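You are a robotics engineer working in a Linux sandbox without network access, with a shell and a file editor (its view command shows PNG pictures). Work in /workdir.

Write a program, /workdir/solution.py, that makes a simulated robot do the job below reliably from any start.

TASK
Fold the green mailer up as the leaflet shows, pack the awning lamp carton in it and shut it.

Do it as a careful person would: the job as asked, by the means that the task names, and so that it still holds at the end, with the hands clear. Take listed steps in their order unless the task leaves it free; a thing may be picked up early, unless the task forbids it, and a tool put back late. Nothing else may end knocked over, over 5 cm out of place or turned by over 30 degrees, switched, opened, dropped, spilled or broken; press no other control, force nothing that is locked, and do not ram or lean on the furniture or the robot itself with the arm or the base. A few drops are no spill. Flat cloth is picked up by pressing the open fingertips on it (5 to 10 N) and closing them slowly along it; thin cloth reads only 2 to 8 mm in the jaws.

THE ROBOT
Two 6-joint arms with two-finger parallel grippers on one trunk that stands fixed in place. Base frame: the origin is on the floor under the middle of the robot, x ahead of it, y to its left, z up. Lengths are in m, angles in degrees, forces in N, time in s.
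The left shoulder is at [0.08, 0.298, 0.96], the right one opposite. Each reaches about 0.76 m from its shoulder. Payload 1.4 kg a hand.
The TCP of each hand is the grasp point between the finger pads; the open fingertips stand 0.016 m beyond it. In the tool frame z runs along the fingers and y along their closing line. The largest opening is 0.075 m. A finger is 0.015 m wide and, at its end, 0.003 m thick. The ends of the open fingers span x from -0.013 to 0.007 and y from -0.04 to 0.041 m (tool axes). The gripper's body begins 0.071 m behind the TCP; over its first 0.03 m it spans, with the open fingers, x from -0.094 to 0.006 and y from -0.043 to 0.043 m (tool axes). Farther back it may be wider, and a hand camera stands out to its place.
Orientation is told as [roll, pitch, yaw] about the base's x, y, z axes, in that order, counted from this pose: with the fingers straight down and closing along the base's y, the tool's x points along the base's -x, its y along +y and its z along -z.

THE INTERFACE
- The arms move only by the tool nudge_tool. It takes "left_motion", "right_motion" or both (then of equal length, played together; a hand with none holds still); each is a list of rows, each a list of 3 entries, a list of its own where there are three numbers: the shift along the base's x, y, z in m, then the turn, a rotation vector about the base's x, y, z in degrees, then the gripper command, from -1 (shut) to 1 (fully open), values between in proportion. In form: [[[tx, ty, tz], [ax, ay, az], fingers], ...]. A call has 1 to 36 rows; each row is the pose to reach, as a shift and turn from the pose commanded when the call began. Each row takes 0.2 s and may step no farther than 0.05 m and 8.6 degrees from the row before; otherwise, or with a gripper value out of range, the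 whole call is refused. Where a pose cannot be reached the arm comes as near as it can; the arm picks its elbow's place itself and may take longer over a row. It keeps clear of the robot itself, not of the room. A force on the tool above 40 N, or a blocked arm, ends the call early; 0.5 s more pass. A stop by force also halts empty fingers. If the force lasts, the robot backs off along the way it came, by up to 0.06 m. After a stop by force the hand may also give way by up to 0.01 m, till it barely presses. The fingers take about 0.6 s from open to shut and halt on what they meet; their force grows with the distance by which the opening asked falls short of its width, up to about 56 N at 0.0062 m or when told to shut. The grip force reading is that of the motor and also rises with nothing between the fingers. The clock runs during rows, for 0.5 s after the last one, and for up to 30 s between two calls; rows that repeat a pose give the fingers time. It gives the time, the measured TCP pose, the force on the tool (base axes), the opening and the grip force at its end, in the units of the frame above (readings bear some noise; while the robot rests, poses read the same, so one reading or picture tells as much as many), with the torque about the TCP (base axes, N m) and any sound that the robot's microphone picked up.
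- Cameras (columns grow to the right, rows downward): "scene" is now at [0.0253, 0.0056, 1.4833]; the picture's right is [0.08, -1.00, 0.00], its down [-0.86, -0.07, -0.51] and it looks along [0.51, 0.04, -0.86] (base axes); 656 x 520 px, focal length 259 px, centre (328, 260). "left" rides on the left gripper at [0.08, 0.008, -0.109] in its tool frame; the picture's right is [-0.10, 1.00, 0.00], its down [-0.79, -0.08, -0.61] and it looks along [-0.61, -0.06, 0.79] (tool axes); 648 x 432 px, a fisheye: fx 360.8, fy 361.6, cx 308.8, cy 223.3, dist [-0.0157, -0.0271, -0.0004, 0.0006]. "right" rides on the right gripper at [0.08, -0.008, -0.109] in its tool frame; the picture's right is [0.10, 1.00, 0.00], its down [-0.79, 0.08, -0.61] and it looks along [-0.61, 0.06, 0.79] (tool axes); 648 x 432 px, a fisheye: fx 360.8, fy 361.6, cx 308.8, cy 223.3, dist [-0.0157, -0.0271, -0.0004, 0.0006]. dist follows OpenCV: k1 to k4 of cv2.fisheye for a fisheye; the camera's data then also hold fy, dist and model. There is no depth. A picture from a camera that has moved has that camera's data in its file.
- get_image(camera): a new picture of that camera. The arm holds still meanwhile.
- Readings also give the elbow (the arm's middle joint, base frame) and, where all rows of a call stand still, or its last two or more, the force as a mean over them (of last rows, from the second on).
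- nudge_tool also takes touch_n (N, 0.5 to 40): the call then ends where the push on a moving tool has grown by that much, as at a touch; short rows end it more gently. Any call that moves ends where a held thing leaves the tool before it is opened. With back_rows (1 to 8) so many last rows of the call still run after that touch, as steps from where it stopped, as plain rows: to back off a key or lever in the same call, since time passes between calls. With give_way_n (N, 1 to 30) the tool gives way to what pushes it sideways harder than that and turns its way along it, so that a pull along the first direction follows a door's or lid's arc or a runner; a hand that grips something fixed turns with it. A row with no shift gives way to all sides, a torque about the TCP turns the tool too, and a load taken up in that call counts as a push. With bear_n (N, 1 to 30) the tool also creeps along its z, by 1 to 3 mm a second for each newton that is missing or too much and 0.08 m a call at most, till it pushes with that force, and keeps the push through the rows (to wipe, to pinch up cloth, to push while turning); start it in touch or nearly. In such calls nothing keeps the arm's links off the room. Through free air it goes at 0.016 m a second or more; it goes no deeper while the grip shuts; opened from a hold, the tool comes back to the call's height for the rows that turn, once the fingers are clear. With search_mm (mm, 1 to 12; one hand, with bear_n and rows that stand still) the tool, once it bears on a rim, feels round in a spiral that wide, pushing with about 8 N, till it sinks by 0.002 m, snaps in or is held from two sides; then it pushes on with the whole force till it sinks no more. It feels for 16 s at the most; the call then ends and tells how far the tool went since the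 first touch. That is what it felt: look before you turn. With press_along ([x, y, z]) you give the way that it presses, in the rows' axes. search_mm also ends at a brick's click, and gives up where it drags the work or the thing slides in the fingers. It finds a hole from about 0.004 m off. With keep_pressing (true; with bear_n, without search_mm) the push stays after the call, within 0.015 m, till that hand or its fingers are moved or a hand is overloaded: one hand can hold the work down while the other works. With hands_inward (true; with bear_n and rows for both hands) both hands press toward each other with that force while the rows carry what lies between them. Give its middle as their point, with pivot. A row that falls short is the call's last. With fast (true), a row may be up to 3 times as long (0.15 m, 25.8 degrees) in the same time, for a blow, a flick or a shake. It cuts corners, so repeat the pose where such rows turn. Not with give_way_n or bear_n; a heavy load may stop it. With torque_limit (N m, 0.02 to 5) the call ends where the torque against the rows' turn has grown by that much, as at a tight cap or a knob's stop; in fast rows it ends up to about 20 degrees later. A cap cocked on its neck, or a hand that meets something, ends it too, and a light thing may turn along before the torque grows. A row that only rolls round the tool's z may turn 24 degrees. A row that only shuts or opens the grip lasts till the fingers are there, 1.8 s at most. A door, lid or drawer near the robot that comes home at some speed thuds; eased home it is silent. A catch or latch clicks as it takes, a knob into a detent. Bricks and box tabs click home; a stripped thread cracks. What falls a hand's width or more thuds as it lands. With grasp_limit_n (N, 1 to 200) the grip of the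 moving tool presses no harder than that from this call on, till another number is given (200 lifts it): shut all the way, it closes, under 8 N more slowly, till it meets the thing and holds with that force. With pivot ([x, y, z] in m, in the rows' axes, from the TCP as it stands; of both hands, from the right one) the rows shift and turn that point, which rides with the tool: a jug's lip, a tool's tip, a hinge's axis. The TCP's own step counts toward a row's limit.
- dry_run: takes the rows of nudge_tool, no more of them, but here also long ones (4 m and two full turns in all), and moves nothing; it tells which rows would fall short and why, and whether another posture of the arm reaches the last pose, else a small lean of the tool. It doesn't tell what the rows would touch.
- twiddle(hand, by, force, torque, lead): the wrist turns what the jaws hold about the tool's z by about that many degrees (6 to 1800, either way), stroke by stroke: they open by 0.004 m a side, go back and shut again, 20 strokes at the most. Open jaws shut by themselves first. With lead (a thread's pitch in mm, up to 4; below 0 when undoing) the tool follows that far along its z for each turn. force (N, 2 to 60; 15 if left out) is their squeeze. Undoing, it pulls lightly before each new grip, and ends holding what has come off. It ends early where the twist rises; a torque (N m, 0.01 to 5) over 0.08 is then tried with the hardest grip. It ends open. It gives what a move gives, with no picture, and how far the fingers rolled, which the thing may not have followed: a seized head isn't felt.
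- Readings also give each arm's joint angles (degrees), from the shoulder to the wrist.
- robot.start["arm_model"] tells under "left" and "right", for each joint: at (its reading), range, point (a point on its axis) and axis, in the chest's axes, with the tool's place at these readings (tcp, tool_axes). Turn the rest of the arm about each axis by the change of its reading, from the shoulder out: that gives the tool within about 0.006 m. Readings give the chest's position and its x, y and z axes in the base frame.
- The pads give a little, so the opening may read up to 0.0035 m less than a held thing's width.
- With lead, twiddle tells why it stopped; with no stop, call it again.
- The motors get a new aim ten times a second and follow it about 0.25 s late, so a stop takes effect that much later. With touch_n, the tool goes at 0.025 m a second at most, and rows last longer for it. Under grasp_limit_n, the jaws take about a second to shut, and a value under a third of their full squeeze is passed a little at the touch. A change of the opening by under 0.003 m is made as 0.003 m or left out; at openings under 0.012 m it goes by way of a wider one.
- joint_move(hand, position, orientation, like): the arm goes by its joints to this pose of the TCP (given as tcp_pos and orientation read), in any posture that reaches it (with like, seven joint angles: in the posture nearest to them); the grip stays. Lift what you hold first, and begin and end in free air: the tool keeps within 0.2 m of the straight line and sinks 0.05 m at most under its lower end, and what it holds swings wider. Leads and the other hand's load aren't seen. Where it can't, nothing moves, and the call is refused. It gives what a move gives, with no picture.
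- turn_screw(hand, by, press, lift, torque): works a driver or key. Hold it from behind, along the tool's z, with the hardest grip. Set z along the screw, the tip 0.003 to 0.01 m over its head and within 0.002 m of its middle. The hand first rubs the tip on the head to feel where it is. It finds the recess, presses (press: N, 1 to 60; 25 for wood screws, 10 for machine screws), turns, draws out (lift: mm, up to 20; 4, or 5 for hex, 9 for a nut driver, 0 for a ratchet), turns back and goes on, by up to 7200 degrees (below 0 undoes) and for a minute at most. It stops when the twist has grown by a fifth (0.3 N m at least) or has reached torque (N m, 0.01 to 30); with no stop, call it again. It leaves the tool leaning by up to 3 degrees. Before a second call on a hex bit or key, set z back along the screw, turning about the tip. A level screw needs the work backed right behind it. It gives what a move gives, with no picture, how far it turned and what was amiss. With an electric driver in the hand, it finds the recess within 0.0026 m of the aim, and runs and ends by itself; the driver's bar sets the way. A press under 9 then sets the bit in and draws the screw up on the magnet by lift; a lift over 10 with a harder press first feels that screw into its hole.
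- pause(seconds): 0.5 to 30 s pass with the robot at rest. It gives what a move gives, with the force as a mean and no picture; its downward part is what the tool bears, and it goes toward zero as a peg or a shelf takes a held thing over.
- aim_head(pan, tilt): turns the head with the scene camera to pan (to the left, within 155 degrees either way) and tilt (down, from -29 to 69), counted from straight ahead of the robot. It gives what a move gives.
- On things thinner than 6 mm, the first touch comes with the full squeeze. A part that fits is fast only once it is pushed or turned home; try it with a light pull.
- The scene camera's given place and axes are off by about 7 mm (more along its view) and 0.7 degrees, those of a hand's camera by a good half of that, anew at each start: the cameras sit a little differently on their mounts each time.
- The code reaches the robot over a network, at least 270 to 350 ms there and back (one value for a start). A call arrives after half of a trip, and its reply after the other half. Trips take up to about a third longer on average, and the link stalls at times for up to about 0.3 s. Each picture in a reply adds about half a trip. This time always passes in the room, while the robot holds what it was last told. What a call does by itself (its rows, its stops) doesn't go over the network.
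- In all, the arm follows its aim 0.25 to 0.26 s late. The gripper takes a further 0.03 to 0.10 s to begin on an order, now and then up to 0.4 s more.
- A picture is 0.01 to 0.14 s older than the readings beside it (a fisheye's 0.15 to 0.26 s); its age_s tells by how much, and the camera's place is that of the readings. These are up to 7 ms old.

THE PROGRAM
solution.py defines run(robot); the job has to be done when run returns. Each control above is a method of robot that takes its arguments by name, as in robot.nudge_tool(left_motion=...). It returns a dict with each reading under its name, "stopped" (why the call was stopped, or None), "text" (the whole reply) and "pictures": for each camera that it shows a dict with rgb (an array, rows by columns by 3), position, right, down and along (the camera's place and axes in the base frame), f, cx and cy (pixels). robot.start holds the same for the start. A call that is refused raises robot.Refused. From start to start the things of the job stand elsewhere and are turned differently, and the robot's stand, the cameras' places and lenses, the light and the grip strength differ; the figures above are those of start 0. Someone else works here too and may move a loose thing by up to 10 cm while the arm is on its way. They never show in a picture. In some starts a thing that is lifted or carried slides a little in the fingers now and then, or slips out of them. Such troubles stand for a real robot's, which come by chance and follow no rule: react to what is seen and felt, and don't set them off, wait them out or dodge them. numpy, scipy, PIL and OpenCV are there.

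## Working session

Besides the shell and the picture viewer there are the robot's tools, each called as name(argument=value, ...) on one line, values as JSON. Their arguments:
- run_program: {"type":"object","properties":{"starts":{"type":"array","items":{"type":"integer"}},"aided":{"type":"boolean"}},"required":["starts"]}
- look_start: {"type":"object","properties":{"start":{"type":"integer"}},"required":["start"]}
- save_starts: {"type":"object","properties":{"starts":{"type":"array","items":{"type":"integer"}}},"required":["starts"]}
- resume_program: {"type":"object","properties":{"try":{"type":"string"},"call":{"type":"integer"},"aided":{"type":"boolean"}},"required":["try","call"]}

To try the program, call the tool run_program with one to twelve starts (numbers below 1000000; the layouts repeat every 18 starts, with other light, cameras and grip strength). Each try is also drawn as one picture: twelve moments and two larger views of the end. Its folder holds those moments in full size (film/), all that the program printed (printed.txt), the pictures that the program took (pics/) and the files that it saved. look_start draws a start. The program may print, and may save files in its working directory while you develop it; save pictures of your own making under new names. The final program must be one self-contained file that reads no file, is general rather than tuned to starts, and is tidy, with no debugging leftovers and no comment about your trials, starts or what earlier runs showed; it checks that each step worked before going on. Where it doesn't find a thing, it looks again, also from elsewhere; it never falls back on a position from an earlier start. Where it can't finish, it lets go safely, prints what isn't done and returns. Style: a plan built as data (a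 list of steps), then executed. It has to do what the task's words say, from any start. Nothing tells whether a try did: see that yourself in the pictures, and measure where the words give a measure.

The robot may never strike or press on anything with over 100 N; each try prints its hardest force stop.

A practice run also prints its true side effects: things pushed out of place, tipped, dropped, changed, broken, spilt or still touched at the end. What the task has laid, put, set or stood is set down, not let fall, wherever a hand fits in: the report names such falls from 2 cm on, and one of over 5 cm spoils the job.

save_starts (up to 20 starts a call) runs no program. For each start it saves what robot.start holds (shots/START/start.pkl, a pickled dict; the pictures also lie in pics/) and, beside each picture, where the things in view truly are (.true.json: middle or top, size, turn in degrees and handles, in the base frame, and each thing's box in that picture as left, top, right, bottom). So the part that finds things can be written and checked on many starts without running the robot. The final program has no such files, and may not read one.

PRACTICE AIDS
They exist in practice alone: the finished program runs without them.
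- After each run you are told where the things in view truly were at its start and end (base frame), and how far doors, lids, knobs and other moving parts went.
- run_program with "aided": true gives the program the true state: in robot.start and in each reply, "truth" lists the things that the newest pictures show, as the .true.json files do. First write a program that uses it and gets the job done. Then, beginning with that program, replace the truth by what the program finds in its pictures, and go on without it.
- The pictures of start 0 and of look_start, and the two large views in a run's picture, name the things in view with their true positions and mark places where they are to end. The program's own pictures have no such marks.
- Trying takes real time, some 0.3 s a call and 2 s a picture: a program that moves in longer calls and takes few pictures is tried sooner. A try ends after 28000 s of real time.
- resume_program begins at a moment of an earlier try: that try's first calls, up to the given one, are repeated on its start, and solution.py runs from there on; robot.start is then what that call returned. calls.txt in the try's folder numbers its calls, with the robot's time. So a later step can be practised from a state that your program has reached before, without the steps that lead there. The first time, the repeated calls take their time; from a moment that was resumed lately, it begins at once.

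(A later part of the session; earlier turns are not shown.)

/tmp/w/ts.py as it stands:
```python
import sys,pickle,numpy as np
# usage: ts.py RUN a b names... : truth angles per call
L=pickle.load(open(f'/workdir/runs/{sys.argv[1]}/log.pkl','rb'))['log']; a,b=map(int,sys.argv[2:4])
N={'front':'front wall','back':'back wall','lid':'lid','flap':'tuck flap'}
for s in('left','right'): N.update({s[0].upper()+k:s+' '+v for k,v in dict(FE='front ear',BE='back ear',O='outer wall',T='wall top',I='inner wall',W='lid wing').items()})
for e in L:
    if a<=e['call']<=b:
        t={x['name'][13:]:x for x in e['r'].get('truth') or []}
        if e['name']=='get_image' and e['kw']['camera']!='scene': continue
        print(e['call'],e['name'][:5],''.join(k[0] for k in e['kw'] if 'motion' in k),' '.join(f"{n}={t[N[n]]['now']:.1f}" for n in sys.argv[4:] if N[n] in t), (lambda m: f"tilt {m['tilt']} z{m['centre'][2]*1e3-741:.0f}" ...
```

```bash
cd /workdir; cat src/folds.py
```

```text
# How stiff the creases are, in N m for each radian.
CREASE_STIFFNESS = {"front": 0.3, "back": 0.34, "lid": 0.28, "flap": 0.26, "ear": 0.058, "outer": 0.133, "wing": 0.12}


def rest_after(angle):
    """Where a crease springs back to."""
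    return 0.59 * max(0, angle - 15)


def spring(name, angle, start):
    """The moment with which a crease resists when it is folded on from where it rested."""
    sense = np.sign(angle - start)
    bent = sense * angle - max(sense * start, 0.59 * (sense * angle - 15))
    return sense * CREASE_STIFFNESS[name.split()[-1]] * np.radians(bent + min(5, bent))


# Points on the shut fingers, from their tip. The profile gives z, the x of their back, and their half thickness.
FINGER_PROFILE = np.array([(-0.07, -0.094, 0.027), (-0.055, -0.075, 0.025), (-0.033, -0.045, 0.016), (-0.0111, -0.026, 0.0073),
                           (0.016, -0.0076, 0.0025)])
SHUT_FINGERS = np.array([(x, side * np.interp(z, *FINGER_PROFILE[:, [0, 2]].T), z - TIP) for z in np.linspace(-0.07, 0.016, 44)
                         for x in np.linspace(np.interp(z, *FINGER_PROFILE[:, :2].T), 0.006, 9) for side in (-1, 1)]
                        + [(x, y, z - TIP) for x in np.linspace(-0.094, 0.006, 6) for y in (-0.043, 0.043) for z in (-0.071, -0.08, -0.09)])


def behind(names, angles, point, R, sense=1):
    """Where the tip of shut fingers is when they touch panels from outside, as near to a point of the first as can be."""
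    placed = fold(angles)
    tip, normal = apply(placed[names[0]], point), sense * placed[names[0]][:3, 2]
    sunk = 0.0
    for name in names:
        points = apply(inverse(placed[name]), tip + SHUT_FINGERS @ R.T)
        sunk = max([sunk, *CARD / 2 + sense * (points[MAILER.beside(name, points) < 0, 2] - CARD / 2)])
    return tip - sunk * normal, normal


def fold_along(job, arm, at, stages, fine, waits, most=2.8):
    """Follows a course in stages and waits at its end; `at` gives a loaded way and the direction in which it advances.
    Where the hand trails, the card is stiffer than thought, and it pushes harder; where the card yields, it pushes less."""
    gain = 1.0

    def scaled(x):
        w, onward = at(x)
        return w.but(push=w.push + (gain - 1) * (w.push @ onward) * onward)

    def adapted(x):
        """How far the hand is short of a point of the course, and the gain that makes up for it."""
        goal, onward = at(x)
        short, force = (goal.T - job.measured(arm))[:3, 3] @ onward, goal.push @ onward
        J = onward @ job.box[:3, :3].T @ jacobian(arm.side, arm.joints + arm.offset)[:3]
        trace('stage', round(x), 'short', round(short * 1e3), 'gain', round(gain, 2))
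        return short, np.clip(gain + np.clip(short / (J / JOINT_STIFFNESS @ J), -2, 2) * force / (force ** 2 + 6), 0.7, most)

    for a, b in zip(stages, stages[1:]):
        ways = list(map(scaled, steps(a, b, fine)))
        for _ in range(3):
            if not job.tries(arm, *ways, step=0.015):
                return
            short, gain = adapted(b)
            if short < 0.008 or gain >= most:
                break
            ways = [job.now(arm).toward(scaled(b), 0.5), scaled(b)]
    for wait in waits:
        job.pause(wait)
        short, gain = adapted(stages[-1])
        gain -= 0.05 * (short < 0.002)
        job.go(arm, scaled(stages[-1]))


class Sweep:
    """The course of shut fingers that fold a panel from behind. They touch at `near`, or toward `far` while the table
    is in the way, and turn from the first of two postures to the last. At first they may `wedge` in with some more force,
    so that the panel's edge does not slip on them."""

    def __init__(self, job, names, near, far, start, to, postures, wedge=0):
        self.angle, self.names, self.near, self.far = dict(job.angle), names, vec(*near, 0), vec(*far, 0)
        self.start, self.to, self.postures, self.wedge = start, to, [pose(R) for R in postures], wedge
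        M = self.placed(start)[names[0]]
        outward = M[:3, :3] @ unit(self.far - self.near)
        self.flat = M[2, 2] > 0.8
        self.aside = unit(outward * (1, 1, 0)) if self.flat else unit(0.6 * outward - M[:3, 2] * (1, 1, 0))

    def angles(self, angle):
        return {**self.angle, self.names[0]: angle}

    def placed(self, angle):
        return fold(self.angles(angle))

    def end(self, angle):
        return apply(self.placed(angle)[self.names[-1]], self.far)

    def at(self, angle, loaded=True):
        R = blend(self.postures[0], self.postures[-1], max(0, angle - self.start) / (self.to - self.start))[:3, :3]
        lowest = 0.005 + self.flat * (angle < 90) * 0.85 * (self.end(min(angle, 60)) - self.end(self.start))[2]
        for t in np.linspace(0, 1, 25):
            tip, normal = behind(self.names, self.angles(angle), self.near + t * (self.far - self.near), R)
            if tip[2] >= lowest:
                break
        on_edge = np.clip(normal @ R[:, 2] / -0.3, 0, 1)
        toward = unit(normal - 0.65 * on_edge * (normal @ R[:, 2]) * R[:, 2])
        pivot, axis = crease(self.names[0], self.angle)
        lever = max(np.cross(tip + on_edge * (self.end(angle) - tip) - pivot, toward) @ axis, 0.03)
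        moment = spring(self.names[0], angle, self.angle[self.names[0]])
        wedging = np.interp(angle - self.start, (15, 45), (self.wedge, 0)) * self.aside
        return way(np.maximum(tip, (-1, -1, 0.004)), R, 0, push=loaded * (toward * moment / lever - wedging))

    def samples(self):
        return [(self.at(a), self.angles(a)) for a in np.linspace(self.to, self.start, 5)]

    def waiting(self, height=0.05):
        return self.at(self.start, False).but(shift=0.018 * self.aside + height * UP)

    def approach(self):
        under = self.at(self.start, False)
        if self.flat:
            return slip_under(under, self.aside)
        return [under.but(shift=a * self.aside + h * UP, pace=pace) for a, h, pace in ((0.018, 0.015, STEADY), (0.013, 0.003, GENTLE), (0, 0, 0.006))]

    def follow(self, job, arm, approach, waits=()):
        job.bend({self.names[0]: max(self.start, rest_after(self.to) * (1 + sum(waits) / 270))}, 7)
        job.go(arm, *approach, *map(self.at, steps(self.start, self.start + 20, 7)), step=0.015)
        trace('started')
        stages = [self.start + 20, *np.arange(self.to, min(self.start + 40, self.to - 1), -35)[::-1]]
        fold_along(job, arm, lambda a: (self.at(a), unit(self.at(a).push)), stages, 7, waits)
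        rest = rest_after(self.to) - 10
        free = self.at(rest, False)
        job.go(arm, *[self.at(a, False) for a in steps(self.to, rest, 25)], along(free, -0.03).but(shift=0.01 * UP),
               along(free, -0.04).but(shift=0.06 * UP), step=0.02)


def sweep(job, arm, names, near, far, options, to, wedge=0):
    """Shut fingers get behind a panel and fold it; an option is one posture, or a first and a last."""

    def course(option):
        spots, panels = [vec(*spot) * (MIRROR[arm.side], 1) for spot in (near, far)], [f"{arm.side} {name}" for name in names]
        return Sweep(job, panels, *spots, job.angle[panels[0]], to, np.reshape(option, (-1, 3, 3)), wedge + job.attempt)

    def ways_of(c):
        return [*c.samples(), (c.waiting(0), {}), (c.waiting(), {})]

    option = first_with_room(job, arm, options, lambda o: ways_of(course(o)))
    arrive(job, arm, course(option).waiting(), course(option).names[0])
    seen = course(option)
    expect(seen.end(seen.start)[2] > 0.006, f"the {seen.names[-1]} lies flat")
    seen.follow(job, arm, seen.approach())


def slanted(R, slants):
    return [R @ ry(-np.radians(a)) for a in slants]


def fold_back_ear(job, arm):
    sweep(job, arm, ["back ear"], (0.147, 0.093), (0.1665, 0.093), slanted(leaning(arm.out, 40, -AWAY), range(0, 41, 4)), 170)


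def fold_front_ear(job, arm):
    out = arm.out
    options = [(leaning(k * out - AWAY, lean, camera), leaning(out, lean, camera))
               for lean in (20, 30) for k in (2.5, 1.2) for camera in (out - 0.5 * AWAY, out, out - AWAY)]
    sweep(job, arm, ["front ear"], (0.15, -0.095), (0.166, -0.095), options, 168)


def fold_outer_wall(job, arm):
    postures = slanted(leaning(arm.out, 45, -AWAY), range(8, 41, 4))
    sweep(job, arm, ["outer", "top", "inner"], (0.158, -0.005), (0.238, -0.005), postures, 92, 1)


def rock(job, arm, degrees=14):
    """Presses the raised lid down a little, so that the blank rocks on its back crease and the front comes off the table.
    Gives the ways back."""

    def at(option, sunk):
        spot, R = option
        return way(behind(["lid"], {**job.angle, "back": job.angle["back"] - sunk}, vec(*spot, CARD), R, -1)[0], R, 0)

    options = [((u * MIRROR[arm.side], v), leaning(toward, lean, toward)) for v in (0.17, 0.15) for u in (0.05, 0.03)
               for lean in (25, 35, 45) for toward in (unit(arm.out - AWAY), unit(0.5 * arm.out - AWAY))]
    option = first_with_room(job, arm, options, lambda o: [
        (at(o, sunk), {"back": job.angle["back"] - max(0, sunk)}) for sunk in (-25, 0, degrees)])
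    arrive(job, arm, at(option, -25))
    job.go(arm, *[at(option, sunk) for sunk in steps(-25, degrees, 4)], step=0.008)
    trace('rocked')
    return [at(option, sunk) for sunk in steps(degrees, -20, 4)]


def raise_front(job, arm, to=148):
    """While the other hand rocks the blank backward, the fingers get under the front wall; then the other hand
    presses the floor down, and they fold the wall over."""
    helper, s, flat = job.other(arm), MIRROR[arm.side], job.angle["front"] < 12
    start = 33 if flat else job.angle["front"]

    def course_of(u, lean, first, last):
        postures = [leaning(-AWAY, a, arm.out) @ ry(-np.radians(slant)) for a, slant in ((lean, first), (30, last))]
        return Sweep(job, ["front"], (s * u, -0.119), (s * u, -0.1285), start, to, postures, 3)

    def entry(c):
        R = c.postures[0][:3, :3]
        tips = [behind(c.names, c.angles(20), c.far + d * AWAY, R)[0] for d in np.arange(0, 0.06, 0.001)]
        return way(min(tips, key=lambda tip: abs((tip + SHUT_FINGERS @ R.T)[:, 2].min() - 0.001)) + 0.009 * AWAY, R, 0)

    def rooms_of(option):
        c, press = option
        yield from (room(job, helper, press, c.placed(a), partner=c.at(to)) for a in (to, 110, 90, 75, 60))
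        yield from (room(job, arm, w, fold(angles), partner=press) for w, angles in c.samples())
        yield from (room(job, arm, entry(c).but(shift=-0.024 * AWAY + h * UP), partner=press) for h in (0.01, 0.05))

    course, press = best_of([(course_of(u, lean, *slants), holding(job, helper, vec(s * (u - 0.008), 0.026, 0), posture, 21, -0.15 * AWAY))
                             for lean in (29, 22, 15) for u in (0.03, 0.0) for slants in ((20, 42), (28, 50), (15, 35))
                             for posture in ((80, 30, 60), (90, 35, 90), (70, 35, 70), (90, 44, 90), (80, 25, 40))], rooms_of, 0.015)
    if flat:
        under = entry(course)
        arrive(job, arm, under.but(shift=-0.02 * AWAY + 0.07 * UP))
        job.go(arm, under.but(shift=-0.027 * AWAY + 0.045 * UP))
        back_up = rock(job, helper)
        job.go(arm, under.but(shift=-0.024 * AWAY + 0.012 * UP), under.but(shift=0.006 * UP, pace=0.008), under.but(shift=-0.001 * UP, pace=GENTLE),
               *[under.but(shift=-0.001 * UP, push=t * (2.5 * AWAY - 4 * UP)) for t in (0.3, 0.7, 1)], step=0.015)
        trace('under')
        job.go(helper, *back_up, step=0.008)
        job.put(MAILER_AT, job.box @ pose(p=((job.measured(arm) - under.T)[1, 3] + 0.009) * AWAY), 0.005)
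        travel(job, helper, slack(press).but(shift=0.07 * UP))
    else:
        arrive(job, arm, course.waiting())
        arrive(job, helper, slack(press).but(shift=0.07 * UP))
    bear_down(job, helper, press, 0.008)
    wedged = job.now(arm).but(push=5.5 * AWAY - UP)
    approach = [job.now(arm).toward(wedged, 0.5), *[wedged.toward(course.at(start), t) for t in (0, 0.3, 0.6, 1)]] if flat else course.approach()
    job.bend({side + " front ear": -14 for side in SIDES}, 14)
    course.follow(job, arm, approach, (2, 3, 5, 8, 11))
    let_go(job, helper)


def turn_back(job, arm, options, height, press, need):
    """Pinches a back ear at some height and turns the back wall up by it, pressing the ear down on the floor with some force.
    An option is the wall's and the ear's last angle, and the fingers' slant from the ear's length toward the wall's top.
    Gives the ways by which the wall is let back to an angle."""
    name, start = arm.side + " back ear", job.angle

    def angles(t, option):
        return {**start, "back": (1 - t) * start["back"] + t * option[0], name: start[name] + min(1, 2 * t) * (option[1] - start[name])}

    def at(t, option, loaded=True):
        now, slant = angles(t, option), np.radians(option[2])
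        M = fold(now)[name]
        R = M[:3, :3] @ aim(-np.cos(slant) * arm.out - np.sin(slant) * AWAY, np.sin(slant) * arm.out - np.cos(slant) * AWAY)
        w = way(apply(M, (EAR_U + 0.039) * arm.out + vec(0, HALF_V + height, CARD / 2)) + 0.008 * R[:, 2], R, 0)
        push = -loaded * min(1, 4 * t) * (0.25 + 0.75 * t ** 6) * min(press, 0.055 / give(job, arm, w, UP)) * UP
        moment = loaded * spring("back", now["back"], start["back"]) * (1 - (press > 0) * t ** 6)
        return w.but(push=push, twist=moment * RIGHT + np.cross(-0.05 * arm.out, push))

    option = first_with_room(job, arm, options, lambda o: [
        (along(at(0, o), -0.06).but(opening=0.04), {}), (at(0, o).but(opening=0.04), {}), (at(1, o), angles(1, o))], need)
    pinch(job, arm, lambda: at(0, option, False), "back", name)
    start = dict(job.angle)
    job.bend({"back": option[0], name: option[1]}, 2)
    path = [at(t, option) for t in steps(0, 1, 0.03)]
    job.go(arm, *path, path[-1], step=0.015)
    trace('stands', np.round(option))
    return lambda angle: [at(t, option, False) for t in steps(1, max(0, (angle - start["back"]) / (option[0] - start["back"])), 0.15)]


def raise_back(job, arm, wait):
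    """Folds the back wall up as far as the hand can take it from where it rests."""
    name = arm.side + " back ear"
    wall, ear = job.angle["back"], job.angle[name]
    options = [(to, bent, slant) for to in (91, 84, 77, 70, 60, 50) for bent in (90, 72) for slant in range(56, -9, -8) if to > wall + 5]
    ways_back = turn_back(job, arm, options, 0.03, 0, 0.007)
    if wait:
        job.pause(wait)
    rest = rest_after(job.angle["back"]) * (1 + wait / 240)
    job.bend({"back": max(wall, rest - 3), name: ear}, 7)
    job.go(arm, *ways_back(rest), step=0.015)
    unpinch(job, arm)


def stand_back(job, arm):
    """Holds the back wall upright and the mailer down, with the fingers above the front ear."""
    ear = min(job.angle[arm.side + " back ear"], 88)
    turn_back(job, arm, [(90, bent, slant) for bent in (ear, 80, 72) for slant in range(48, 23, -4)], 0.041, 16, 0.008)
    arm.keep_holding()


def set_back(job, arm, to=88.3):
    """Turns the held back wall to where neither its corners nor its ears are in the way of the side walls' tops."""
    point, axis = crease("back")
    for k in range(3):
        before, held, wall = arm.measured(), job.now(arm), job.angle["back"]
        if abs(wall - to) < 1.6 + 0.5 * k:
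            return
        if wall > to and k == 0:
            pressed = np.cross(apply(held.T, TIP * UP) - point, held.push) @ axis
            held = held.but(twist=held.twist + 0.5 * (spring("back", to, 40) - pressed - held.twist @ axis) * axis)
        job.go(arm, *[held.carried(about(point, axis, to - wall))] * 2)
        arm.keep_holding()
        job.bend({"back": wall + np.degrees(rotvec(arm.measured()[:3, :3] @ before[:3, :3].T)) @ job.box[:3, :3] @ axis}, 1)
        trace('back set', round(wall, 1), round(job.angle["back"], 1))
        job.look(job.other(arm))


# The course of a roll: all three creases together, the outer wall, the hand's lean, its push inward and down,
# and how far from its crease the inner wall is touched.
ROLL = np.array([(100, 30, 55, 0.3, 0, 0.042), (140, 55, 55, 0.5, 0, 0.039), (158, 72, 48, 1.2, 0.3, 0.037), (178, 91, 30, 2.2, 1, 0.037),
                 (205, 91, 18, 1, 2, 0.04), (235, 91, 0, 0, 2, 0.044), (270, 91, 0, 0, 2, 0.044)])


def roll(job, arm):
    """One finger rolls the inner wall over the ears and down while the other raises the outer wall; then they squeeze the two."""
    names = outer, _, inner = [f"{arm.side} {n}" for n in ("outer", "top", "inner")]

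    def course(turned):
        return [np.interp(turned, ROLL[:, 0], column) for column in ROLL.T[1:]]

    def angles(turned):
        rise, done = course(turned)[0], min(1, (turned - first.sum()) / max(20, 150 - first.sum()))
        return dict(zip(names, (1 - done) * first * turned / first.sum() + done * vec(rise, (turned - rise) / 2, (turned - rise) / 2)))

    def at(turned, slant, loaded=True):
        _, lean, inward, down, touched = course(turned)
        R, placed = leaning(arm.out, lean, -AWAY) @ ry(-np.radians(slant)), fold(angles(turned))
        tip = behind([inner], angles(turned), (INNER_U + touched) * arm.out - 0.012 * AWAY, R)[0]
        across = R[:, 1] * np.sign(R[:, 1] @ arm.out)
        to_wall = -apply(inverse(placed[outer]), tip)[2] / min(-1e-3, placed[outer][:3, 2] @ across)
        opening = np.interp(turned, (145, 165), (OPEN, min(OPEN, to_wall)))
        return way(tip, R, opening, -arm.out, push=-loaded * (inward * arm.out + down * UP))

    def beside_it(slant):
        return at(first.sum(), slant, False).but(shift=0.02 * arm.out)

    first = vec(*(job.angle[name] for name in names))
    slant = first_with_room(job, arm, range(6, 35, 4), lambda g: [(beside_it(g), {})] + [(at(a, g), angles(a)) for a in (140, 160, 200, 235, 270)])
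    arrive(job, arm, beside_it(slant).but(shift=0.02 * arm.out + 0.03 * UP), outer, inner)
    if "back" not in job.belief.fixed:
        set_back(job, job.other(arm))
    first = vec(*(job.angle[name] for name in names))
    job.bend(dict(zip(names, np.maximum(first, (50, 15, 20)))), 12)
    job.go(arm, beside_it(slant), *[at(a, slant) for a in steps(first.sum(), 180, 7)], step=0.015, grip=20)
    trace('over')
    job.go(arm, *[at(a, slant) for a in steps(180, 237, 6)], step=0.015)
    trace('half')
    job.pause(14)
    job.go(arm, *[at(a, slant) for a in steps(237, 270, 6)], *[at(270, slant).but(opening=0)] * 3, step=0.015)
    trace('squeezed')
    job.bend(dict(zip(names, (50, 38, 68))), 10, surely=True)
    home = at(270, slant, False).but(opening=0)
    for k in range(4):
        if 0.0105 < arm.opening < 0.035:
            job.go(arm, *[home.carried(about(apply(home.T, TIP * UP), AWAY, k * a)) for a in (0, 1, 2, 0, -2, -1, 0, 0)], grip=200)
            trace('hard')
    expect(0.004 < arm.opening < 0.015, f"the {inner} wall has not gone down")


def lock_wall(job, arm, clicks):
    """Rolls a side wall, and rocks it with a light grip till so many tabs have clicked into their slots. The hand keeps hold."""
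    roll(job, arm)
    here = slack(job.now(arm))
    tip = apply(here.T, TIP * UP)
    for k in range(6):
        if job.clicks >= clicks:
            break
        if k in (2, 4):
            job.go(arm, here, here, here, grip=200)
        rocked = [here.carried(about(tip, AWAY, a * (1 + k / 5))) for a in (0, 0, 0, 2, 4, 2, 0, -2, -4, -2, 0)]
        job.go(arm, *[w.but(push=-2 * UP) for w in rocked], grip=4 + k % 2 * 3)
        trace('seat', k)
    job.go(arm, here, here, here.but(push=-2 * UP), grip=200)
    expect(job.clicks >= clicks, f"the {arm.side} tabs have not clicked")
    arm.keep_holding()
    job.fix({name: 90 for name in ("front", "back", *[f"{arm.side} {n}" for n in ("front ear", "back ear", "outer", "top", "inner")])})


def press_top(job, arm):
    """Shut fingers press a doubled wall's top down."""
    options = [way(0.1035 * arm.out + vec(0, -0.01, 0.068), leaning(-AWAY, lean, -AWAY), 0) for lean in (10, 20, 30)]
    w = first_with_room(job, arm, options, lambda w: [(w.but(shift=0.02 * UP), {})])
    arrive(job, arm, w.but(shift=0.035 * UP))
    job.tries(arm, w.but(shift=0.012 * UP), w.but(pace=GENTLE), *[w.but(push=-f * UP) for f in (2, 5, 8, 11, 14, 17, 17, 17)])
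    trace('pressed')
    job.go(arm, w, w.but(shift=0.04 * UP))
```

```bash
cd /workdir; grep -h "travel spare" runs/044_start*/log.txt runs/043_start*/log.txt | cut -c1-80 | awk '{print $0}' | head -5; for r in runs/044_start* runs/043_start*; do echo -n "$(basename $r): "; grep -E "travel spare|^ *[0-9]+ .*== " $r/log.txt | awk '/== /{for(i=1;i<=NF;i++) if($i=="==") s=$(i+1)} /travel spare/{for(i=1;i<=NF;i++) if($i=="spare") printf "%s:%s ", s, $(i+1)}'; echo; done | cut -c1-400
```

```text
      travel spare -0.01 [np.float64(0.027), np.float64(0.024)]
      travel spare -0.004 [np.float64(0.0), np.float64(0.044)]
      travel spare -0.017 [np.float64(0.034), np.float64(0.017)]
      travel spare -0.021 [np.float64(0.012), np.float64(-0.05)]
      travel spare -0.003 [np.float64(0.01), np.float64(0.061)]
044_start144: :-0.01 
044_start145: 
044_start146: 
044_start149: 
044_start150: 
044_start151: 
044_start154: 
044_start155: 
044_start156: :-0.004 
044_start157: 
044_start158: :-0.017 :-0.021 :-0.003 :-0.006 :-0.014 :-0.03 :-0.007 :-0.009 :-0.009 :-0.011 :-0.011 :-0.021 :-0.019 :-0.023 :-0.019 :-0.009 :-0.008 :-0.011 
044_start160: :-0.005 :-0.017 :-0.121 :-0.045 :-0.026 :-0.08 :-0.018 :-0.022 :-0.008 
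043_start126: 
043_start127: :-0.007 :-0.004 
043_start129: 
043_start130: 
043_start131: 
043_start134: :-0.005 :-0.021 
043_start135: :-0.015 
043_start136: :-0.005 
043_start137: :-0.006 
043_start138: :-0.004 
043_start141: 
043_start143: 
```

```bash
cd /workdir; for s in 158 160; do echo "=== $s"; n=$(grep -n "== pack" runs/044_start$s/log.txt | head -1 | cut -d: -f1); grep -E "plan " runs/044_start$s/log.txt | cut -c1-200; sed -n "$n,\$p" runs/044_start$s/log.txt | head -24 | cut -c1-230; done; for r in runs/044_start* runs/043_start*; do echo -n "$(basename $r): "; grep -E "packing|aside|packed" $r/log.txt | sed -E 's/^ *//' | cut -c1-40 | tr '\n' ';' | cut -c1-250; echo; done
```

```text
=== 158
      plan left right 0.0 [(0.305, 0.17, -90), (0.41, 0.17, -90)]
    while plan and do_stage(job, *plan[0]):
== pack r [425] 934s @352,145,-106  
      packing 0.002
    look 426 r [578,130] box[3,13]-1 carton[0,2]-1  
  taken [430] 944s @352,145,-106 r[217,323,14]w51 
      travel spare -0.017 [np.float64(0.034), np.float64(0.017)]
    look 432 r [0,3,0,2,269,69,273,70] box[-3,13]-2 RI:93/87 MOVED
      travel spare -0.021 [np.float64(0.012), np.float64(-0.05)]
   TEXT 436 the left upper arm leant on something, up to 23 N stopped in row 13 (right hand): the arm was blocked (forearm on the other arm)
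      travel spare -0.003 [np.float64(0.01), np.float64(0.061)]
    look 438 r [18,0,7,0,130,0,164,0,127,0] box[-23,-122]+90 lid:-15/8 RI:93/87 MOVED
pack: the carton has slipped from the jaws
   TEXT 441 heard: crack
    look 441 r [214,99,247,99,213,99] box[-22,-122]+90 carton[563,-26]+90 lid:-16/8 RI:93/87 
== pack r [443] 981s @271,207,179 tilt(71, 62)  lid=8 flap=59
      packing -0.003
    look 444 r [167,137,199,140,201,140] box[-20,-122]+89 carton[558,-15]-90 lid:-3/8 RI:93/87 
  taken [448] 993s @270,207,179 tilt(71, 62) r[-120,282,12]w46 
      travel spare -0.006 [np.float64(0.051), np.float64(0.01)]
    look 450 r [36,0,28,0,82,0,80,0,85,0] box[-9,-58]+106 lid:1/9 flap:81/58 RI:93/87 MOVED
    look 454 r [9,80,10,78,10,81,36,0,100,14] box[-13,-32]-1 lid:29/1 flap:81/58 RI:93/87 MOVED
      travel spare -0.014 [np.float64(-0.009), np.float64(-0.123)]
   TEXT 458 right hand SHORT: row 5 (row 5: the arm would meet the robot's body; short by 0.021 m and 6.0 degrees)
pack: the carton has slipped from the jaws
    look 459 r [100,69,80,87,80,91] box[-36,-64]-10 carton[97,-43]+10 lid:54/6 flap:64/52 RI:93/87 MOVED
=== 160
      plan left right 0.0 [(0.345, 0.17, -90), (0.41, 0.17, -90)]
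== pack r [406] 885s @370,145,-109  
      packing 0.002
    look 407 r [613,131] box[0,0]+1 carton[6,3]-1 LI:90/86 RI:93/88 
  taken [411] 895s @370,145,-109 r[291,375,13]w51 
      travel spare -0.017 [np.float64(0.033), np.float64(0.018)]
    look 413 r [0,0,0,2,452,136] box[1,-1]+1 LI:90/86 RI:93/88 MOVED
      travel spare -0.121 [np.float64(0.006), np.float64(-0.192)]
    look 417 r [0,6,32,4,176,106] box[3,-2]+1 RI:93/88 MOVED
      travel spare -0.045 [np.float64(-0.038), np.float64(-0.148)]
   TEXT 421 right hand SHORT: row 6 (row 6: the arm would meet the robot's body; short by 0.028 m and 4.0 degrees)
pack: the carton has slipped from the jaws
    look 422 r [153,170] box[2,-1]+1 carton[3,-1]-1 RI:93/88 
== pack r [424] 935s @341,376,170  
      packing -0.287
      aside 0.016
    look 425 r [196,134] box[3,-2]+1 carton[5,1]-1 RI:93/88 
  taken [429] 954s @341,376,170 r[55,209,12]w58 
    look 431 r [290,125] box[3,-2]+1 RI:93/88 
  set [434] 966s @341,376,170 r[-104,647,12]w50 
    look 435 r [419,292] box[3,-2]+1 carton[-3,6]+0 RI:93/88 
== pack r [437] 969s @341,376,170  
      packing -0.289
      aside 0.028
    look 438 r [410,292] box[3,-2]+1 carton[-3,5]+0 RI:93/88 
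044_start144: packing 0.006;packed 0.62 [ -0. -12.] [405] 864s @360,;The mailer is folded, packed and shut.;

044_start145: packing -0.004;aside 0.031;packing -0.004;packed 0.82 [ 6. -3.] [423] 890s @364,-1;The mailer is folded, packed and shut.;

044_start146: == set_aside r [10] 16s @342,139,-78  ;aside 0.012;packing 0.002;packed 0.69 [ 8. -5.] [417] 883s @366,13;The mailer is folded, packed and shut.;

044_start149: == set_aside r [10] 17s @271,166,-77  ;aside 0.032;set_aside: the jaws have missed the cart;packing 0.002;packed 0.61 [1. 1.] [421] 898s @368,151,;The mailer is folded, packed and shut.;

044_start150: == set_aside r [10] 20s @261,70,-108  ;aside 0.021;packing 0.004;packed 0.74 [ 1. -4.] [457] 1012s @366,1;The mailer is folded, packed and shut.;

044_start151: packing -0.159;aside -0.057;packing -0.093;aside 0.011;packing 0.003;packed 0.64 [-1. -0.] [424] 927s @371,13;The mailer is folded, packed and shut.;

044_start154: == set_aside r [10] 17s @277,268,-63  ;aside 0.026;

044_start155: == set_aside r [10] 18s @288,57,-103  ;aside 0.031;packing 0.004;packed 0.66 [ 0. -5.] [423] 921s @347,14;

044_start156: == set_aside r [10] 17s @322,230,-70  ;aside 0.013;set_aside: the carton has slipped from t;== set_aside r [20] 38s @322,230,-70  ;aside 0.029;packing 0.005;packed 0.52 [ 0. -8.] [423] 894s @359,14;The mailer is folded, packed and shut.;

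044_start157: packing -0.051;aside 0.013;packing 0.002;packed 0.63 [ 2. -4.] [427] 951s @375,15;The mailer is folded, packed and shut.;

044_start158: packing 0.002;packing -0.003;packing -0.027;aside -0.025;packing -0.022;aside -0.021;packing -0.023;packing -0.037;aside -0.017;packing -0.04;aside -0.017;packing -0.041;aside -0.017;packing -0.041;aside -0.017;packing -0.041;aside -0.017;packing -0.

044_start160: packing 0.002;packing -0.287;aside 0.016;packing -0.289;aside 0.028;packing -0.289;aside 0.028;packing -0.289;aside 0.028;packing -0.014;aside 0.028;packing -0.02;aside 0.028;packing -0.02;aside 0.028;packing -0.02;aside 0.015;packing -0.019;packing 

043_start126: packing 0.0;aside 0.027;packing -0.046;aside 0.011;packing -0.001;packed 0.59 [ 3. -9.] [433] 939s @354,15;The mailer is folded, packed and shut.;

043_start127: 
043_start129: == set_aside r [10] 18s @388,231,-101  ;aside 0.015;packing 0.002;packed 0.58 [ 7. -8.] [462] 963s @371,14;The mailer is folded, packed and shut.;

043_start130: packing -0.244;aside -0.12;packing -0.139;aside 0.002;packing -0.115;aside 0.012;packing 0.003;packed 0.59 [ 4. -5.] [433] 911s @364,14;The mailer is folded, packed and shut.;

043_start131: == set_aside r [10] 17s @271,166,-77  ;aside 0.032;packing 0.005;packed 0.6 [ 7. -7.] [414] 851s @364,151;The mailer is folded, packed and shut.;

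043_start134: packing 0.002;packed 0.62 [-4. -5.] [426] 920s @374,16;The mailer is folded, packed and shut.;

043_start135: packing 0.002;packed 0.59 [ -2. -11.] [408] 839s @387,;The mailer is folded, packed and shut.;

043_start136: == set_aside r [10] 17s @277,268,-63  ;aside 0.026;packing 0.002;packed 0.69 [ 2. -8.] [460] 985s @362,14;The mailer is folded, packed and shut.;

043_start137: == set_aside r [10] 17s @288,57,-103  ;aside 0.03;

043_start138: == set_aside r [10] 17s @322,230,-70  ;aside 0.013;

043_start141: packing -0.187;aside -0.059;packing -0.093;aside 0.02;packing 0.002;packed 0.69 [ 4. -2.] [470] 990s @382,13;The mailer is folded, packed and shut.;

043_start143: == set_aside r [10] 18s @394,292,-61  ;aside 0.008;set_aside: the carton has slipped from t;== set_aside r [20] 41s @394,292,-61  ;aside 0.014;packing 0.005;packing 0.005;packed 0.48 [ 5. -7.] [435] 939s @359,13;packed 0.61 [ 5. -7.] [437] 944s @359,
```

```bash
cd /workdir; for r in runs/044_start* runs/043_start*; do echo -n "$(basename $r): "; awk '/== pack/{p=1} p&&/taken/{t=$0} p&&/travel spare/{t=t" SP"$3} /packed/&&!d{print t; d=1} END{if(!d)print ""}' $r/log.txt | sed -E 's/^ *//' | cut -c1-120; done; cat src/table.py; cat src/body.py
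```

```text
044_start144: taken [397] 840s @361,163,-106 r[381,332,14]w51  SP-0.01
044_start145: taken [414] 868s @372,-140,-71 r[319,-199,11]w51 
044_start146: taken [409] 861s @369,138,-110 r[349,90,8]w51 
044_start149: taken [413] 875s @368,151,-108 r[249,303,14]w51 
044_start150: taken [449] 992s @369,127,-111 r[356,90,8]w51 
044_start151: taken [416] 908s @372,135,-109 r[342,112,8]w51 
044_start154: 
044_start155: taken [415] 900s @351,143,-109 r[414,134,9]w51 
044_start156: taken [415] 874s @361,143,-108 r[369,99,7]w52 
044_start157: taken [419] 929s @378,148,-108 r[360,107,10]w51 
044_start158: 
044_start160: 
043_start126: taken [425] 918s @357,158,-105 r[382,75,10]w51 
043_start127: 
043_start129: taken [454] 942s @373,139,-109 r[358,83,8]w51 
043_start130: taken [425] 892s @368,139,-110 r[357,107,9]w51 
043_start131: taken [406] 830s @367,150,-108 r[397,80,9]w51 
043_start134: taken [418] 896s @363,158,-105 r[275,374,12]w52  SP-0.021
043_start135: taken [400] 814s @377,141,-108 r[280,357,11]w51  SP-0.015
043_start136: taken [452] 964s @365,141,-109 r[344,79,11]w51 
043_start137: 
043_start138: 
043_start141: taken [462] 970s @382,139,-109 r[359,74,9]w51 
043_start143: taken [427] 920s @362,136,-110 r[275,94,13]w51 


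def depth_in(mask):
    return cv2.distanceTransform(np.uint8(mask > 0.5), cv2.DIST_L2, 3) * CELL


class Table:
    """A map of the table from a picture in which the known things are `covered`: its top, the leaflet that
    stands on it, and what else lies there."""

    def __init__(self, view, covered):
        wood, light = table_map(view, view.colours.wood), view.colours.light
        covered = grown(table_map(view, covered), 0.01)
        patches = ndimage.label(ndimage.binary_opening(wood > 0.5, iterations=3))[0]
        sizes = np.bincount(patches.ravel(), patches.ravel() > 0, 1)
        top = fill(MAP_SIZE, [cv2.convexHull(np.argwhere((sizes >= 0.25 * sizes.max())[patches])[:, ::-1])[:, 0]])
        self.leaflet = search(view, top * (1 - 2 * np.maximum(wood, covered)), LEAFLET, LEAFLET_FACES, place_at(0.65, 0, -90), 66)[0]
        behind = grown(shadow(view.T[:3, 3], LEAFLET, carried(self.leaflet, LEAFLET_FACES)), 0.01)
        self.inside, self.open = depth_in(top), grown(top, 0.025) * (1 - behind)
        darker = table_map(view, (cv2.medianBlur(np.uint8(light), 11) - light) / (light + 10)) > 0.13
        marks = ndimage.label(grown(darker & (self.inside > 0.035) & (covered + grown(behind, 0.02) == 0), 0.011))[0]
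        lengths = vec(0, *(np.hypot(*marks[patch].shape) * CELL for patch in ndimage.find_objects(marks)))
        self.bare = depth_in(lengths[marks] < 0.08) + 0.008

    def evidence(self, view, shape):
        """The map of a picture's evidence for a shape, without the leaflet's drawings and the room around."""
        return table_map(view, view.colours.evidence[shape]) * self.open

    def from_edge(self, points):
        return sample(self.inside, cells(points)).min()

    def from_others(self, points):
        return sample(self.bare, cells(points)).min()

    def from_leaflet(self, points):
        return box_clearance(self.leaflet @ LEAFLET_FACES["board"] @ pose(p=-0.02 * UP), (0.42, 0.3, 0.04), points)


# An arm as balls: (frame, centre, radius). Frames: finger (y from the pad's face), tool, wrist link, forearm.
BALLS = [("finger", (0, 0.001, 0.012), 0.007), ("finger", (-0.002, 0.003, -0.009), 0.011),
         ("finger", (-0.034, 0.012, -0.036), 0.012), ("finger", (-0.087, 0.017, -0.062), 0.012),
         ("finger", (0, 0.016, -0.053), 0.012), ("finger", (-0.06, 0.014, -0.05), 0.012),
         ("finger", (-0.016, 0.007, -0.02), 0.01), ("finger", (0, 0.008, -0.032), 0.011), ("tool", (-0.003, 0.036, -0.075), 0.012),
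         ("tool", (-0.003, -0.036, -0.075), 0.012), ("tool", (-0.085, 0.036, -0.08), 0.012),
         ("tool", (-0.085, -0.036, -0.08), 0.012), ("tool", (-0.044, 0, -0.112), 0.033),
         ("tool", (-0.044, 0, -0.168), 0.036), ("tool", (-0.09, 0, -0.102), 0.016), ("tool", (0.012, 0, -0.116), 0.013),
         ("tool", (0.05, 0, -0.116), 0.013), ("tool", (0.089, 0, -0.12), 0.021), ("wrist", (0.074, 0, 0), 0.036),
         ("wrist", (0.071, 0, 0.025), 0.034), ("wrist", (0.005, 0, 0.072), 0.053), ("forearm", (-0.06, 0, -0.023), 0.035),
         ("forearm", (-0.13, 0, -0.035), 0.038), ("forearm", (-0.2, 0, -0.05), 0.04)]
PLATFORM = vec(-0.3, -0.436, 0.784), vec(0.158, 0.436, 0.865)
BALL_FRAME = np.array([{"wrist": 1, "forearm": 2}.get(f, 0) for f, _, _ in BALLS] + [0] * 8)
BALL_CENTRE = np.array([c for _, c, _ in BALLS] + [vec(*c) * (1, -1, 1) for _, c, _ in BALLS[:8]])
BALL_RADIUS = np.array([r for _, _, r in BALLS + BALLS[:8]])
BALL_SPREAD = np.outer([0.5] * 8 + [0] * (len(BALLS) - 8) + [-0.5] * 8, vec(0, 1, 0))
WORKING = np.where(BALL_SPREAD[:, 1] == 0, 0, np.where(BALL_CENTRE[:, 2] < -0.03, 0.006, 1))


def balls(side, q, opening):
    T, points, _ = chain(side, q)
    frames = np.array([T, pose(rz(q[0]) @ ry(q[1:4].sum()), points[4]), pose(rz(q[0]) @ ry(q[1:3].sum()), points[3])])
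    F = frames[BALL_FRAME]
    return np.einsum("nij,nj->ni", F[:, :3, :3], BALL_CENTRE + opening * BALL_SPREAD) + F[:, :3, 3]


def body_clearance(side, centres):
    """Room between an arm's balls and the robot's platform and that arm's own foot."""
    outside = np.maximum(PLATFORM[0] - centres, centres - PLATFORM[1])
    platform = np.linalg.norm(np.maximum(outside, 0), axis=1) + np.minimum(outside.max(1), 0)
    foot = np.linalg.norm(centres[:, :2] - arm_base(side)[:2], axis=1) - 0.08 + 9 * (centres[:, 2] > 1.03)
    return (np.minimum(platform, foot) - BALL_RADIUS).min()


def arm_clearance(a, b):
    return (np.linalg.norm(a[:, None] - b, axis=2) - BALL_RADIUS[:, None] - BALL_RADIUS).min()
```

```bash
cd /workdir; n=$(grep -n "== close_lid" runs/044_start155/log.txt | head -1 | cut -d: -f1); sed -n "$((n-14)),\$p" runs/044_start155/log.txt | head -50 | cut -c1-250; echo; n=$(grep -n "== close_lid" runs/044_start156/log.txt | head -1 | cut -d: -f1); sed -n "$((n)),\$p" runs/044_start156/log.txt | head -14 | cut -c1-250
```

```text
== stand_by r [407] 878s @351,143,-109  lid=-5 RW=103
== unpinch l [408] 884s @351,143,-109  
  let go [409] 886s @351,143,-109 l[-93,-39,103]w30 
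== stand_by l [409] 886s @351,143,-109  
STAGE 12 pack the carton
== pack r [410] 891s @351,143,-109  
      packing 0.004
    look 411 r [536,272] box[-1,14]-0 carton[2,2]-0 RT:90/81 
  taken [415] 900s @351,143,-109 r[414,134,9]w51 
    look 417 r [218,83] box[-1,14]-0 RT:90/81 RI:90/99 
  set [420] 915s @350,144,-109 r[23,2,12]w51 
  packed 0.66 [ 0. -5.] [423] 921s @347,145,-110  
    look 423 r [396,257] box[-1,15]-0 RT:90/81 RI:90/99 
STAGE 13 shut the lid
== close_lid l [425] 921s @347,145,-110  
    look 427 l [357,146] box[-1,15]-0 RT:90/81 RI:90/99 
  lowered (-0.02, 14, 18) (120, 45, 0.005) [430] 938s @347,145,-110 l[18,-18,145]w44 lid=42 flap=80
    look 432 r [256,174,257,174] box[-1,14]-1 RT:90/81 RI:90/99 flap:76/80 
  backs [435] 948s @347,145,-110 l[18,-18,145]w44 r[28,85,44]w0 
   TEXT 436 stopped in row 14 (left hand): the held thing left the tool
  turned [437] 954s @347,145,-110 l[17,-12,117]w41 r[26,80,43]w0 lid=52 flap=115
   TEXT 438 stopped in row 4 (left hand): the held thing left the tool
  entered [439] 960s @347,145,-110 l[19,-19,89]w45 r[26,79,43]w0 lid=68
  shut [444] 967s @342,146,-111 l[18,-48,65]w60 r[24,88,43]w0 lid=87 flap=50
    look 449 rl [300,285,297,300,306,297,303,299,293] box[-2,13]-0 RT:90/81 RI:90/99 flap:24/60 
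    look 452 l [334,294,344,328] box[-2,14]-0 RT:90/81 RI:90/99 
shut the lid: close_lid has not worked
  RECOVER [454] 1009s @342,145,-110  lid=55 flap=60
    look 456  [354] box[-2,13]-0 RT:90/81 RI:90/99 
    look 459 lr [353,319,354] box[-2,14]-0 RT:90/81 RI:90/99 
== close_lid l [462] 1023s @342,145,-110  
    look 464 l [234,121] box[-2,14]-0 RT:90/81 RI:90/99 
  lowered (-0.02, 14, 18) (120, 45, 0.005) [467] 1036s @385,125,-105 l[12,-50,141]w47 flap=66
    look 469 r [73,19,77,110,299,176] box[0,15]-0 RT:90/81 RI:90/98 MOVED
close_lid: something has been moved
    look 472 l [282,132] box[0,15]-0 RT:90/81 RI:90/98 
shut the lid: close_lid has not worked
  RECOVER [474] 1046s @385,125,-105 l[-2,-60,203]w63 r[32,66,102]w0 
    look 476  [312] box[0,15]-0 RT:90/81 RI:90/98 
    look 479 lr [373,324,377,375,324,373,375,324,373] box[0,15]-0 RT:90/81 RI:90/98 
== close_lid l [482] 1062s @385,125,-105  
    look 484 l [258,123] box[0,14]-0 RT:90/81 RI:90/98 
  lowered (-0.02, 14, 18) (110, 55, 0.005) [487] 1075s @425,110,-100 l[14,-46,136]w49 
    look 489 r [118,107,116,111] box[1,-1]-3 RT:90/81 RI:90/98 flap:91/68 
  backs [492] 1087s @423,110,-100 l[13,-45,137]w49 r[32,73,44]w0 
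  turned [493] 1091s @415,113,-101 l[20,-20,111]w42 r[30,72,40]w0 lid=65 flap=97
  entered [494] 1095s @416,113,-102 l[20,-28,88]w45 r[29,71,39]w0 lid=77 flap=87
  shut [499] 1102s @413,114,-102 l[19,-60,68]w59 r[30,77,40]w0 lid=87 flap=46
    look 504 rl [348,325,256,355,344,270,355,344,270] box[0,14]+0 RT:90/81 RI:90/98 flap:23/54 
    look 507 l [349,276,354,276,354,276] box[0,14]+0 RT:90/81 RI:90/98 flap:23/54 

== close_lid l [425] 894s @359,144,-109  
    look 427 l [435,138] box[-5,11]-0 LI:90/86 RT:93/86 
  lowered (-0.02, 14, 18) (120, 45, 0.005) [430] 910s @359,144,-109 l[13,-19,147]w45 lid=42 flap=80
    look 432 r [326,172] box[-4,10]-1 LI:90/86 RT:93/86 
  backs [435] 920s @359,144,-109 l[13,-20,146]w45 r[28,80,39]w0 
  turned [436] 924s @359,144,-109 l[14,-18,117]w41 r[25,75,40]w0 lid=53 flap=115
  entered [437] 928s @360,144,-110 l[14,-26,86]w45 r[24,74,40]w0 lid=71
  shut [442] 935s @350,146,-112 l[14,-48,57]w61 r[20,89,40]w0 lid=91 flap=89
    look 447 rl [339,418,383] box[-5,9]-0 LI:90/86 lid:86/91 RT:93/86 
    look 450 l [354,362] box[-5,10]-0 LI:90/86 lid:86/91 RT:93/86 
The mailer is folded, packed and shut.
END LO=90 back=91 LI=86 front=89 LW=103 lid=91 RO=90 flap=88 RI=93 RW=103 carton [3,-1,19] -5 987s
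real 4844 cpu 71
```

```bash
cd /workdir; python3 /tmp/w/ts.py 044_start155 434 445 front back lid flap LW RW; grep -n "FLAP_V\|LID_V\b" src/model.py | head; for r in runs/044_start* runs/043_start*; do echo -n "$(basename $r): "; grep -E "^  (lowered|turned \[|entered|shut )" $r/log.txt | tail -4 | grep -E "entered|shut|turned" | sed -E 's/@[-0-9,]+//; s/ [0-9]+s//; s/r\[[-0-9,]+\]w0//; s/l\[[-0-9,]+\]w0//' | tr '\n' ';' | cut -c1-200; echo; done
```

```text
435 nudge r front=89.9 back=91.2 lid=42.3 flap=79.9 LW=103.1 RW=103.2 tilt 0 z2 lF[1, 1, 3] rF[6, 4, -1]
436 nudge lr front=89.9 back=91.1 lid=51.9 flap=115.2 LW=103.1 RW=103.2 tilt 0 z2 lF[0, 0, 2] rF[2, 0, -1]
437 nudge lr front=89.9 back=91.1 lid=51.8 flap=115.2 LW=103.1 RW=103.2 tilt 0 z2 lF[-2, 1, 4] rF[10, 1, -2]
438 nudge lr front=89.9 back=91.0 lid=54.9 flap=115.2 LW=103.1 RW=103.2 tilt 0 z2 lF[-1, -1, 1] rF[2, 0, 0]
439 nudge lr front=89.9 back=90.3 lid=68.2 flap=115.2 LW=103.1 RW=103.2 tilt 0 z2 lF[-7, 4, 7] rF[12, -1, 0]
440 get_i  front=89.9 back=90.2 lid=68.4 flap=115.2 LW=103.1 RW=103.2 tilt 0 z2
443 nudge lr front=89.8 back=91.2 lid=71.1 flap=76.0 LW=103.0 RW=103.1 tilt 0 z2 lF[1, 0, -1] rF[2, 2, -1]
444 nudge l front=91.2 back=91.2 lid=86.8 flap=49.6 LW=103.0 RW=103.1 tilt 0 z2 lF[-4, 2, 17] rF[2, 1, 0]
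445 nudge r front=91.2 back=91.2 lid=86.9 flap=46.9 LW=103.0 RW=103.1 tilt 0 z0 lF[-4, 0, 17] rF[0, 1, -3]
8:LID_V, FLAP_V, END_V = 0.1294, 0.2591, 0.3153
20:            [(0.003, -0.119), (0.008, -0.1225), (0.0108, -LID_V), (EAR_U, -LID_V), (EAR_U, -HALF_V)])),
21:        "back": ("floor", (0, HALF_V), (1, 0), both_halves([(EAR_U, HALF_V), (EAR_U, LID_V)])),
22:        "lid": ("back", (0, LID_V), (1, 0), both_halves([(WING_U, LID_V), (WING_U, FLAP_V)])),
23:        "flap": ("lid", (0, FLAP_V), (1, 0), both_halves(
24:            [(0.0925, FLAP_V), (0.0918, 0.299), (0.0888, 0.3065), (0.083, 0.3122), (0.075, END_V)])),
044_start144:   turned [418]  l[30,-12,118]w41  lid=54 flap=115;  entered [419]  l[31,-20,86]w45  lid=72;  shut [424]  l[28,-41,59]w60  lid=91 flap=89;

044_start145:   turned [436]   r[-17,-37,117]w40 lid=52 flap=115;  entered [437]   r[-17,-45,87]w44 lid=69;  shut [442]   r[-21,-68,58]w60 lid=91 flap=89;

044_start146:   turned [430]  l[13,-34,114]w40  lid=56 flap=115;  entered [431]  l[13,-40,84]w43  lid=72;  shut [436]  l[19,-59,59]w60  lid=91 flap=89;

044_start149:   turned [434]  l[22,-25,118]w41  lid=54 flap=115;  entered [435]  l[23,-33,85]w45  lid=72;  shut [440]  l[21,-55,57]w61  lid=91 flap=88;

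044_start150:   turned [470]  l[7,-39,116]w40  lid=54 flap=115;  entered [471]  l[7,-44,86]w44  lid=71;  shut [476]  l[9,-66,59]w61  lid=91 flap=89;

044_start151:   turned [437]  l[15,-38,115]w41  lid=55 flap=115;  entered [438]  l[14,-44,86]w45  lid=72;  shut [443]  l[14,-65,59]w61  lid=91 flap=89;

044_start154: 
044_start155:   turned [493]  l[20,-20,111]w42  lid=65 flap=97;  entered [494]  l[20,-28,88]w45  lid=77 flap=87;  shut [499]  l[19,-60,68]w59  lid=87 flap=46;

044_start156:   turned [436]  l[14,-18,117]w41  lid=53 flap=115;  entered [437]  l[14,-26,86]w45  lid=71;  shut [442]  l[14,-48,57]w61  lid=91 flap=89;

044_start157:   turned [440]  l[25,-33,117]w41  lid=53 flap=115;  entered [441]  l[25,-41,87]w44  lid=70;  shut [446]  l[26,-60,59]w61  lid=91 flap=89;

044_start158: 
044_start160: 
043_start126:   turned [449]  l[30,-12,117]w40  lid=54 flap=115;  entered [450]  l[30,-19,86]w44  lid=71;  shut [455]  l[27,-38,59]w60  lid=91 flap=89;

043_start127: 
043_start129:   turned [478]  l[14,-40,106]w43  lid=63 flap=105;  entered [479]  l[13,-43,79]w46  lid=77 flap=109;  shut [484]  l[20,-59,57]w60  lid=92 flap=88;

043_start130:   turned [449]  l[20,-32,117]w40  lid=54 flap=115;  entered [450]  l[18,-37,88]w44  lid=70;  shut [455]  l[24,-57,60]w60  lid=91 flap=89;

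043_start131:   turned [430]  l[18,-26,116]w41  lid=56 flap=115;  entered [431]  l[18,-32,83]w45  lid=75;  shut [436]  l[19,-57,59]w60  lid=91 flap=88;

043_start134:   turned [442]  l[33,-20,118]w41  lid=54 flap=115;  entered [443]  l[34,-25,87]w44  lid=70;  shut [448]  l[30,-45,57]w60  lid=91 flap=89;

043_start135:   turned [424]  l[22,-40,115]w40  lid=55 flap=115;  entered [425]  l[22,-47,85]w44  lid=71;  shut [430]  l[25,-66,59]w58  lid=91 flap=89;

043_start136:   turned [476]  l[18,-26,117]w42  lid=52 flap=115;  entered [477]  tilt(2, 2) l[17,-32,86]w43  lid=74;  shut [482]  l[21,-59,59]w60  lid=91 flap=89;

043_start137: 
043_start138: 
043_start141:   turned [487]  l[18,-45,118]w41  lid=54 flap=115;  entered [488]  l[18,-51,87]w45  lid=72;  shut [493]  l[21,-73,60]w61  lid=91 flap=89;

043_start143:   turned [453]  l[17,-26,118]w42  lid=52 flap=115;  entered [454]  l[16,-34,86]w45  lid=70;  shut [459]  l[19,-54,59]w60  lid=91 flap=89;
```

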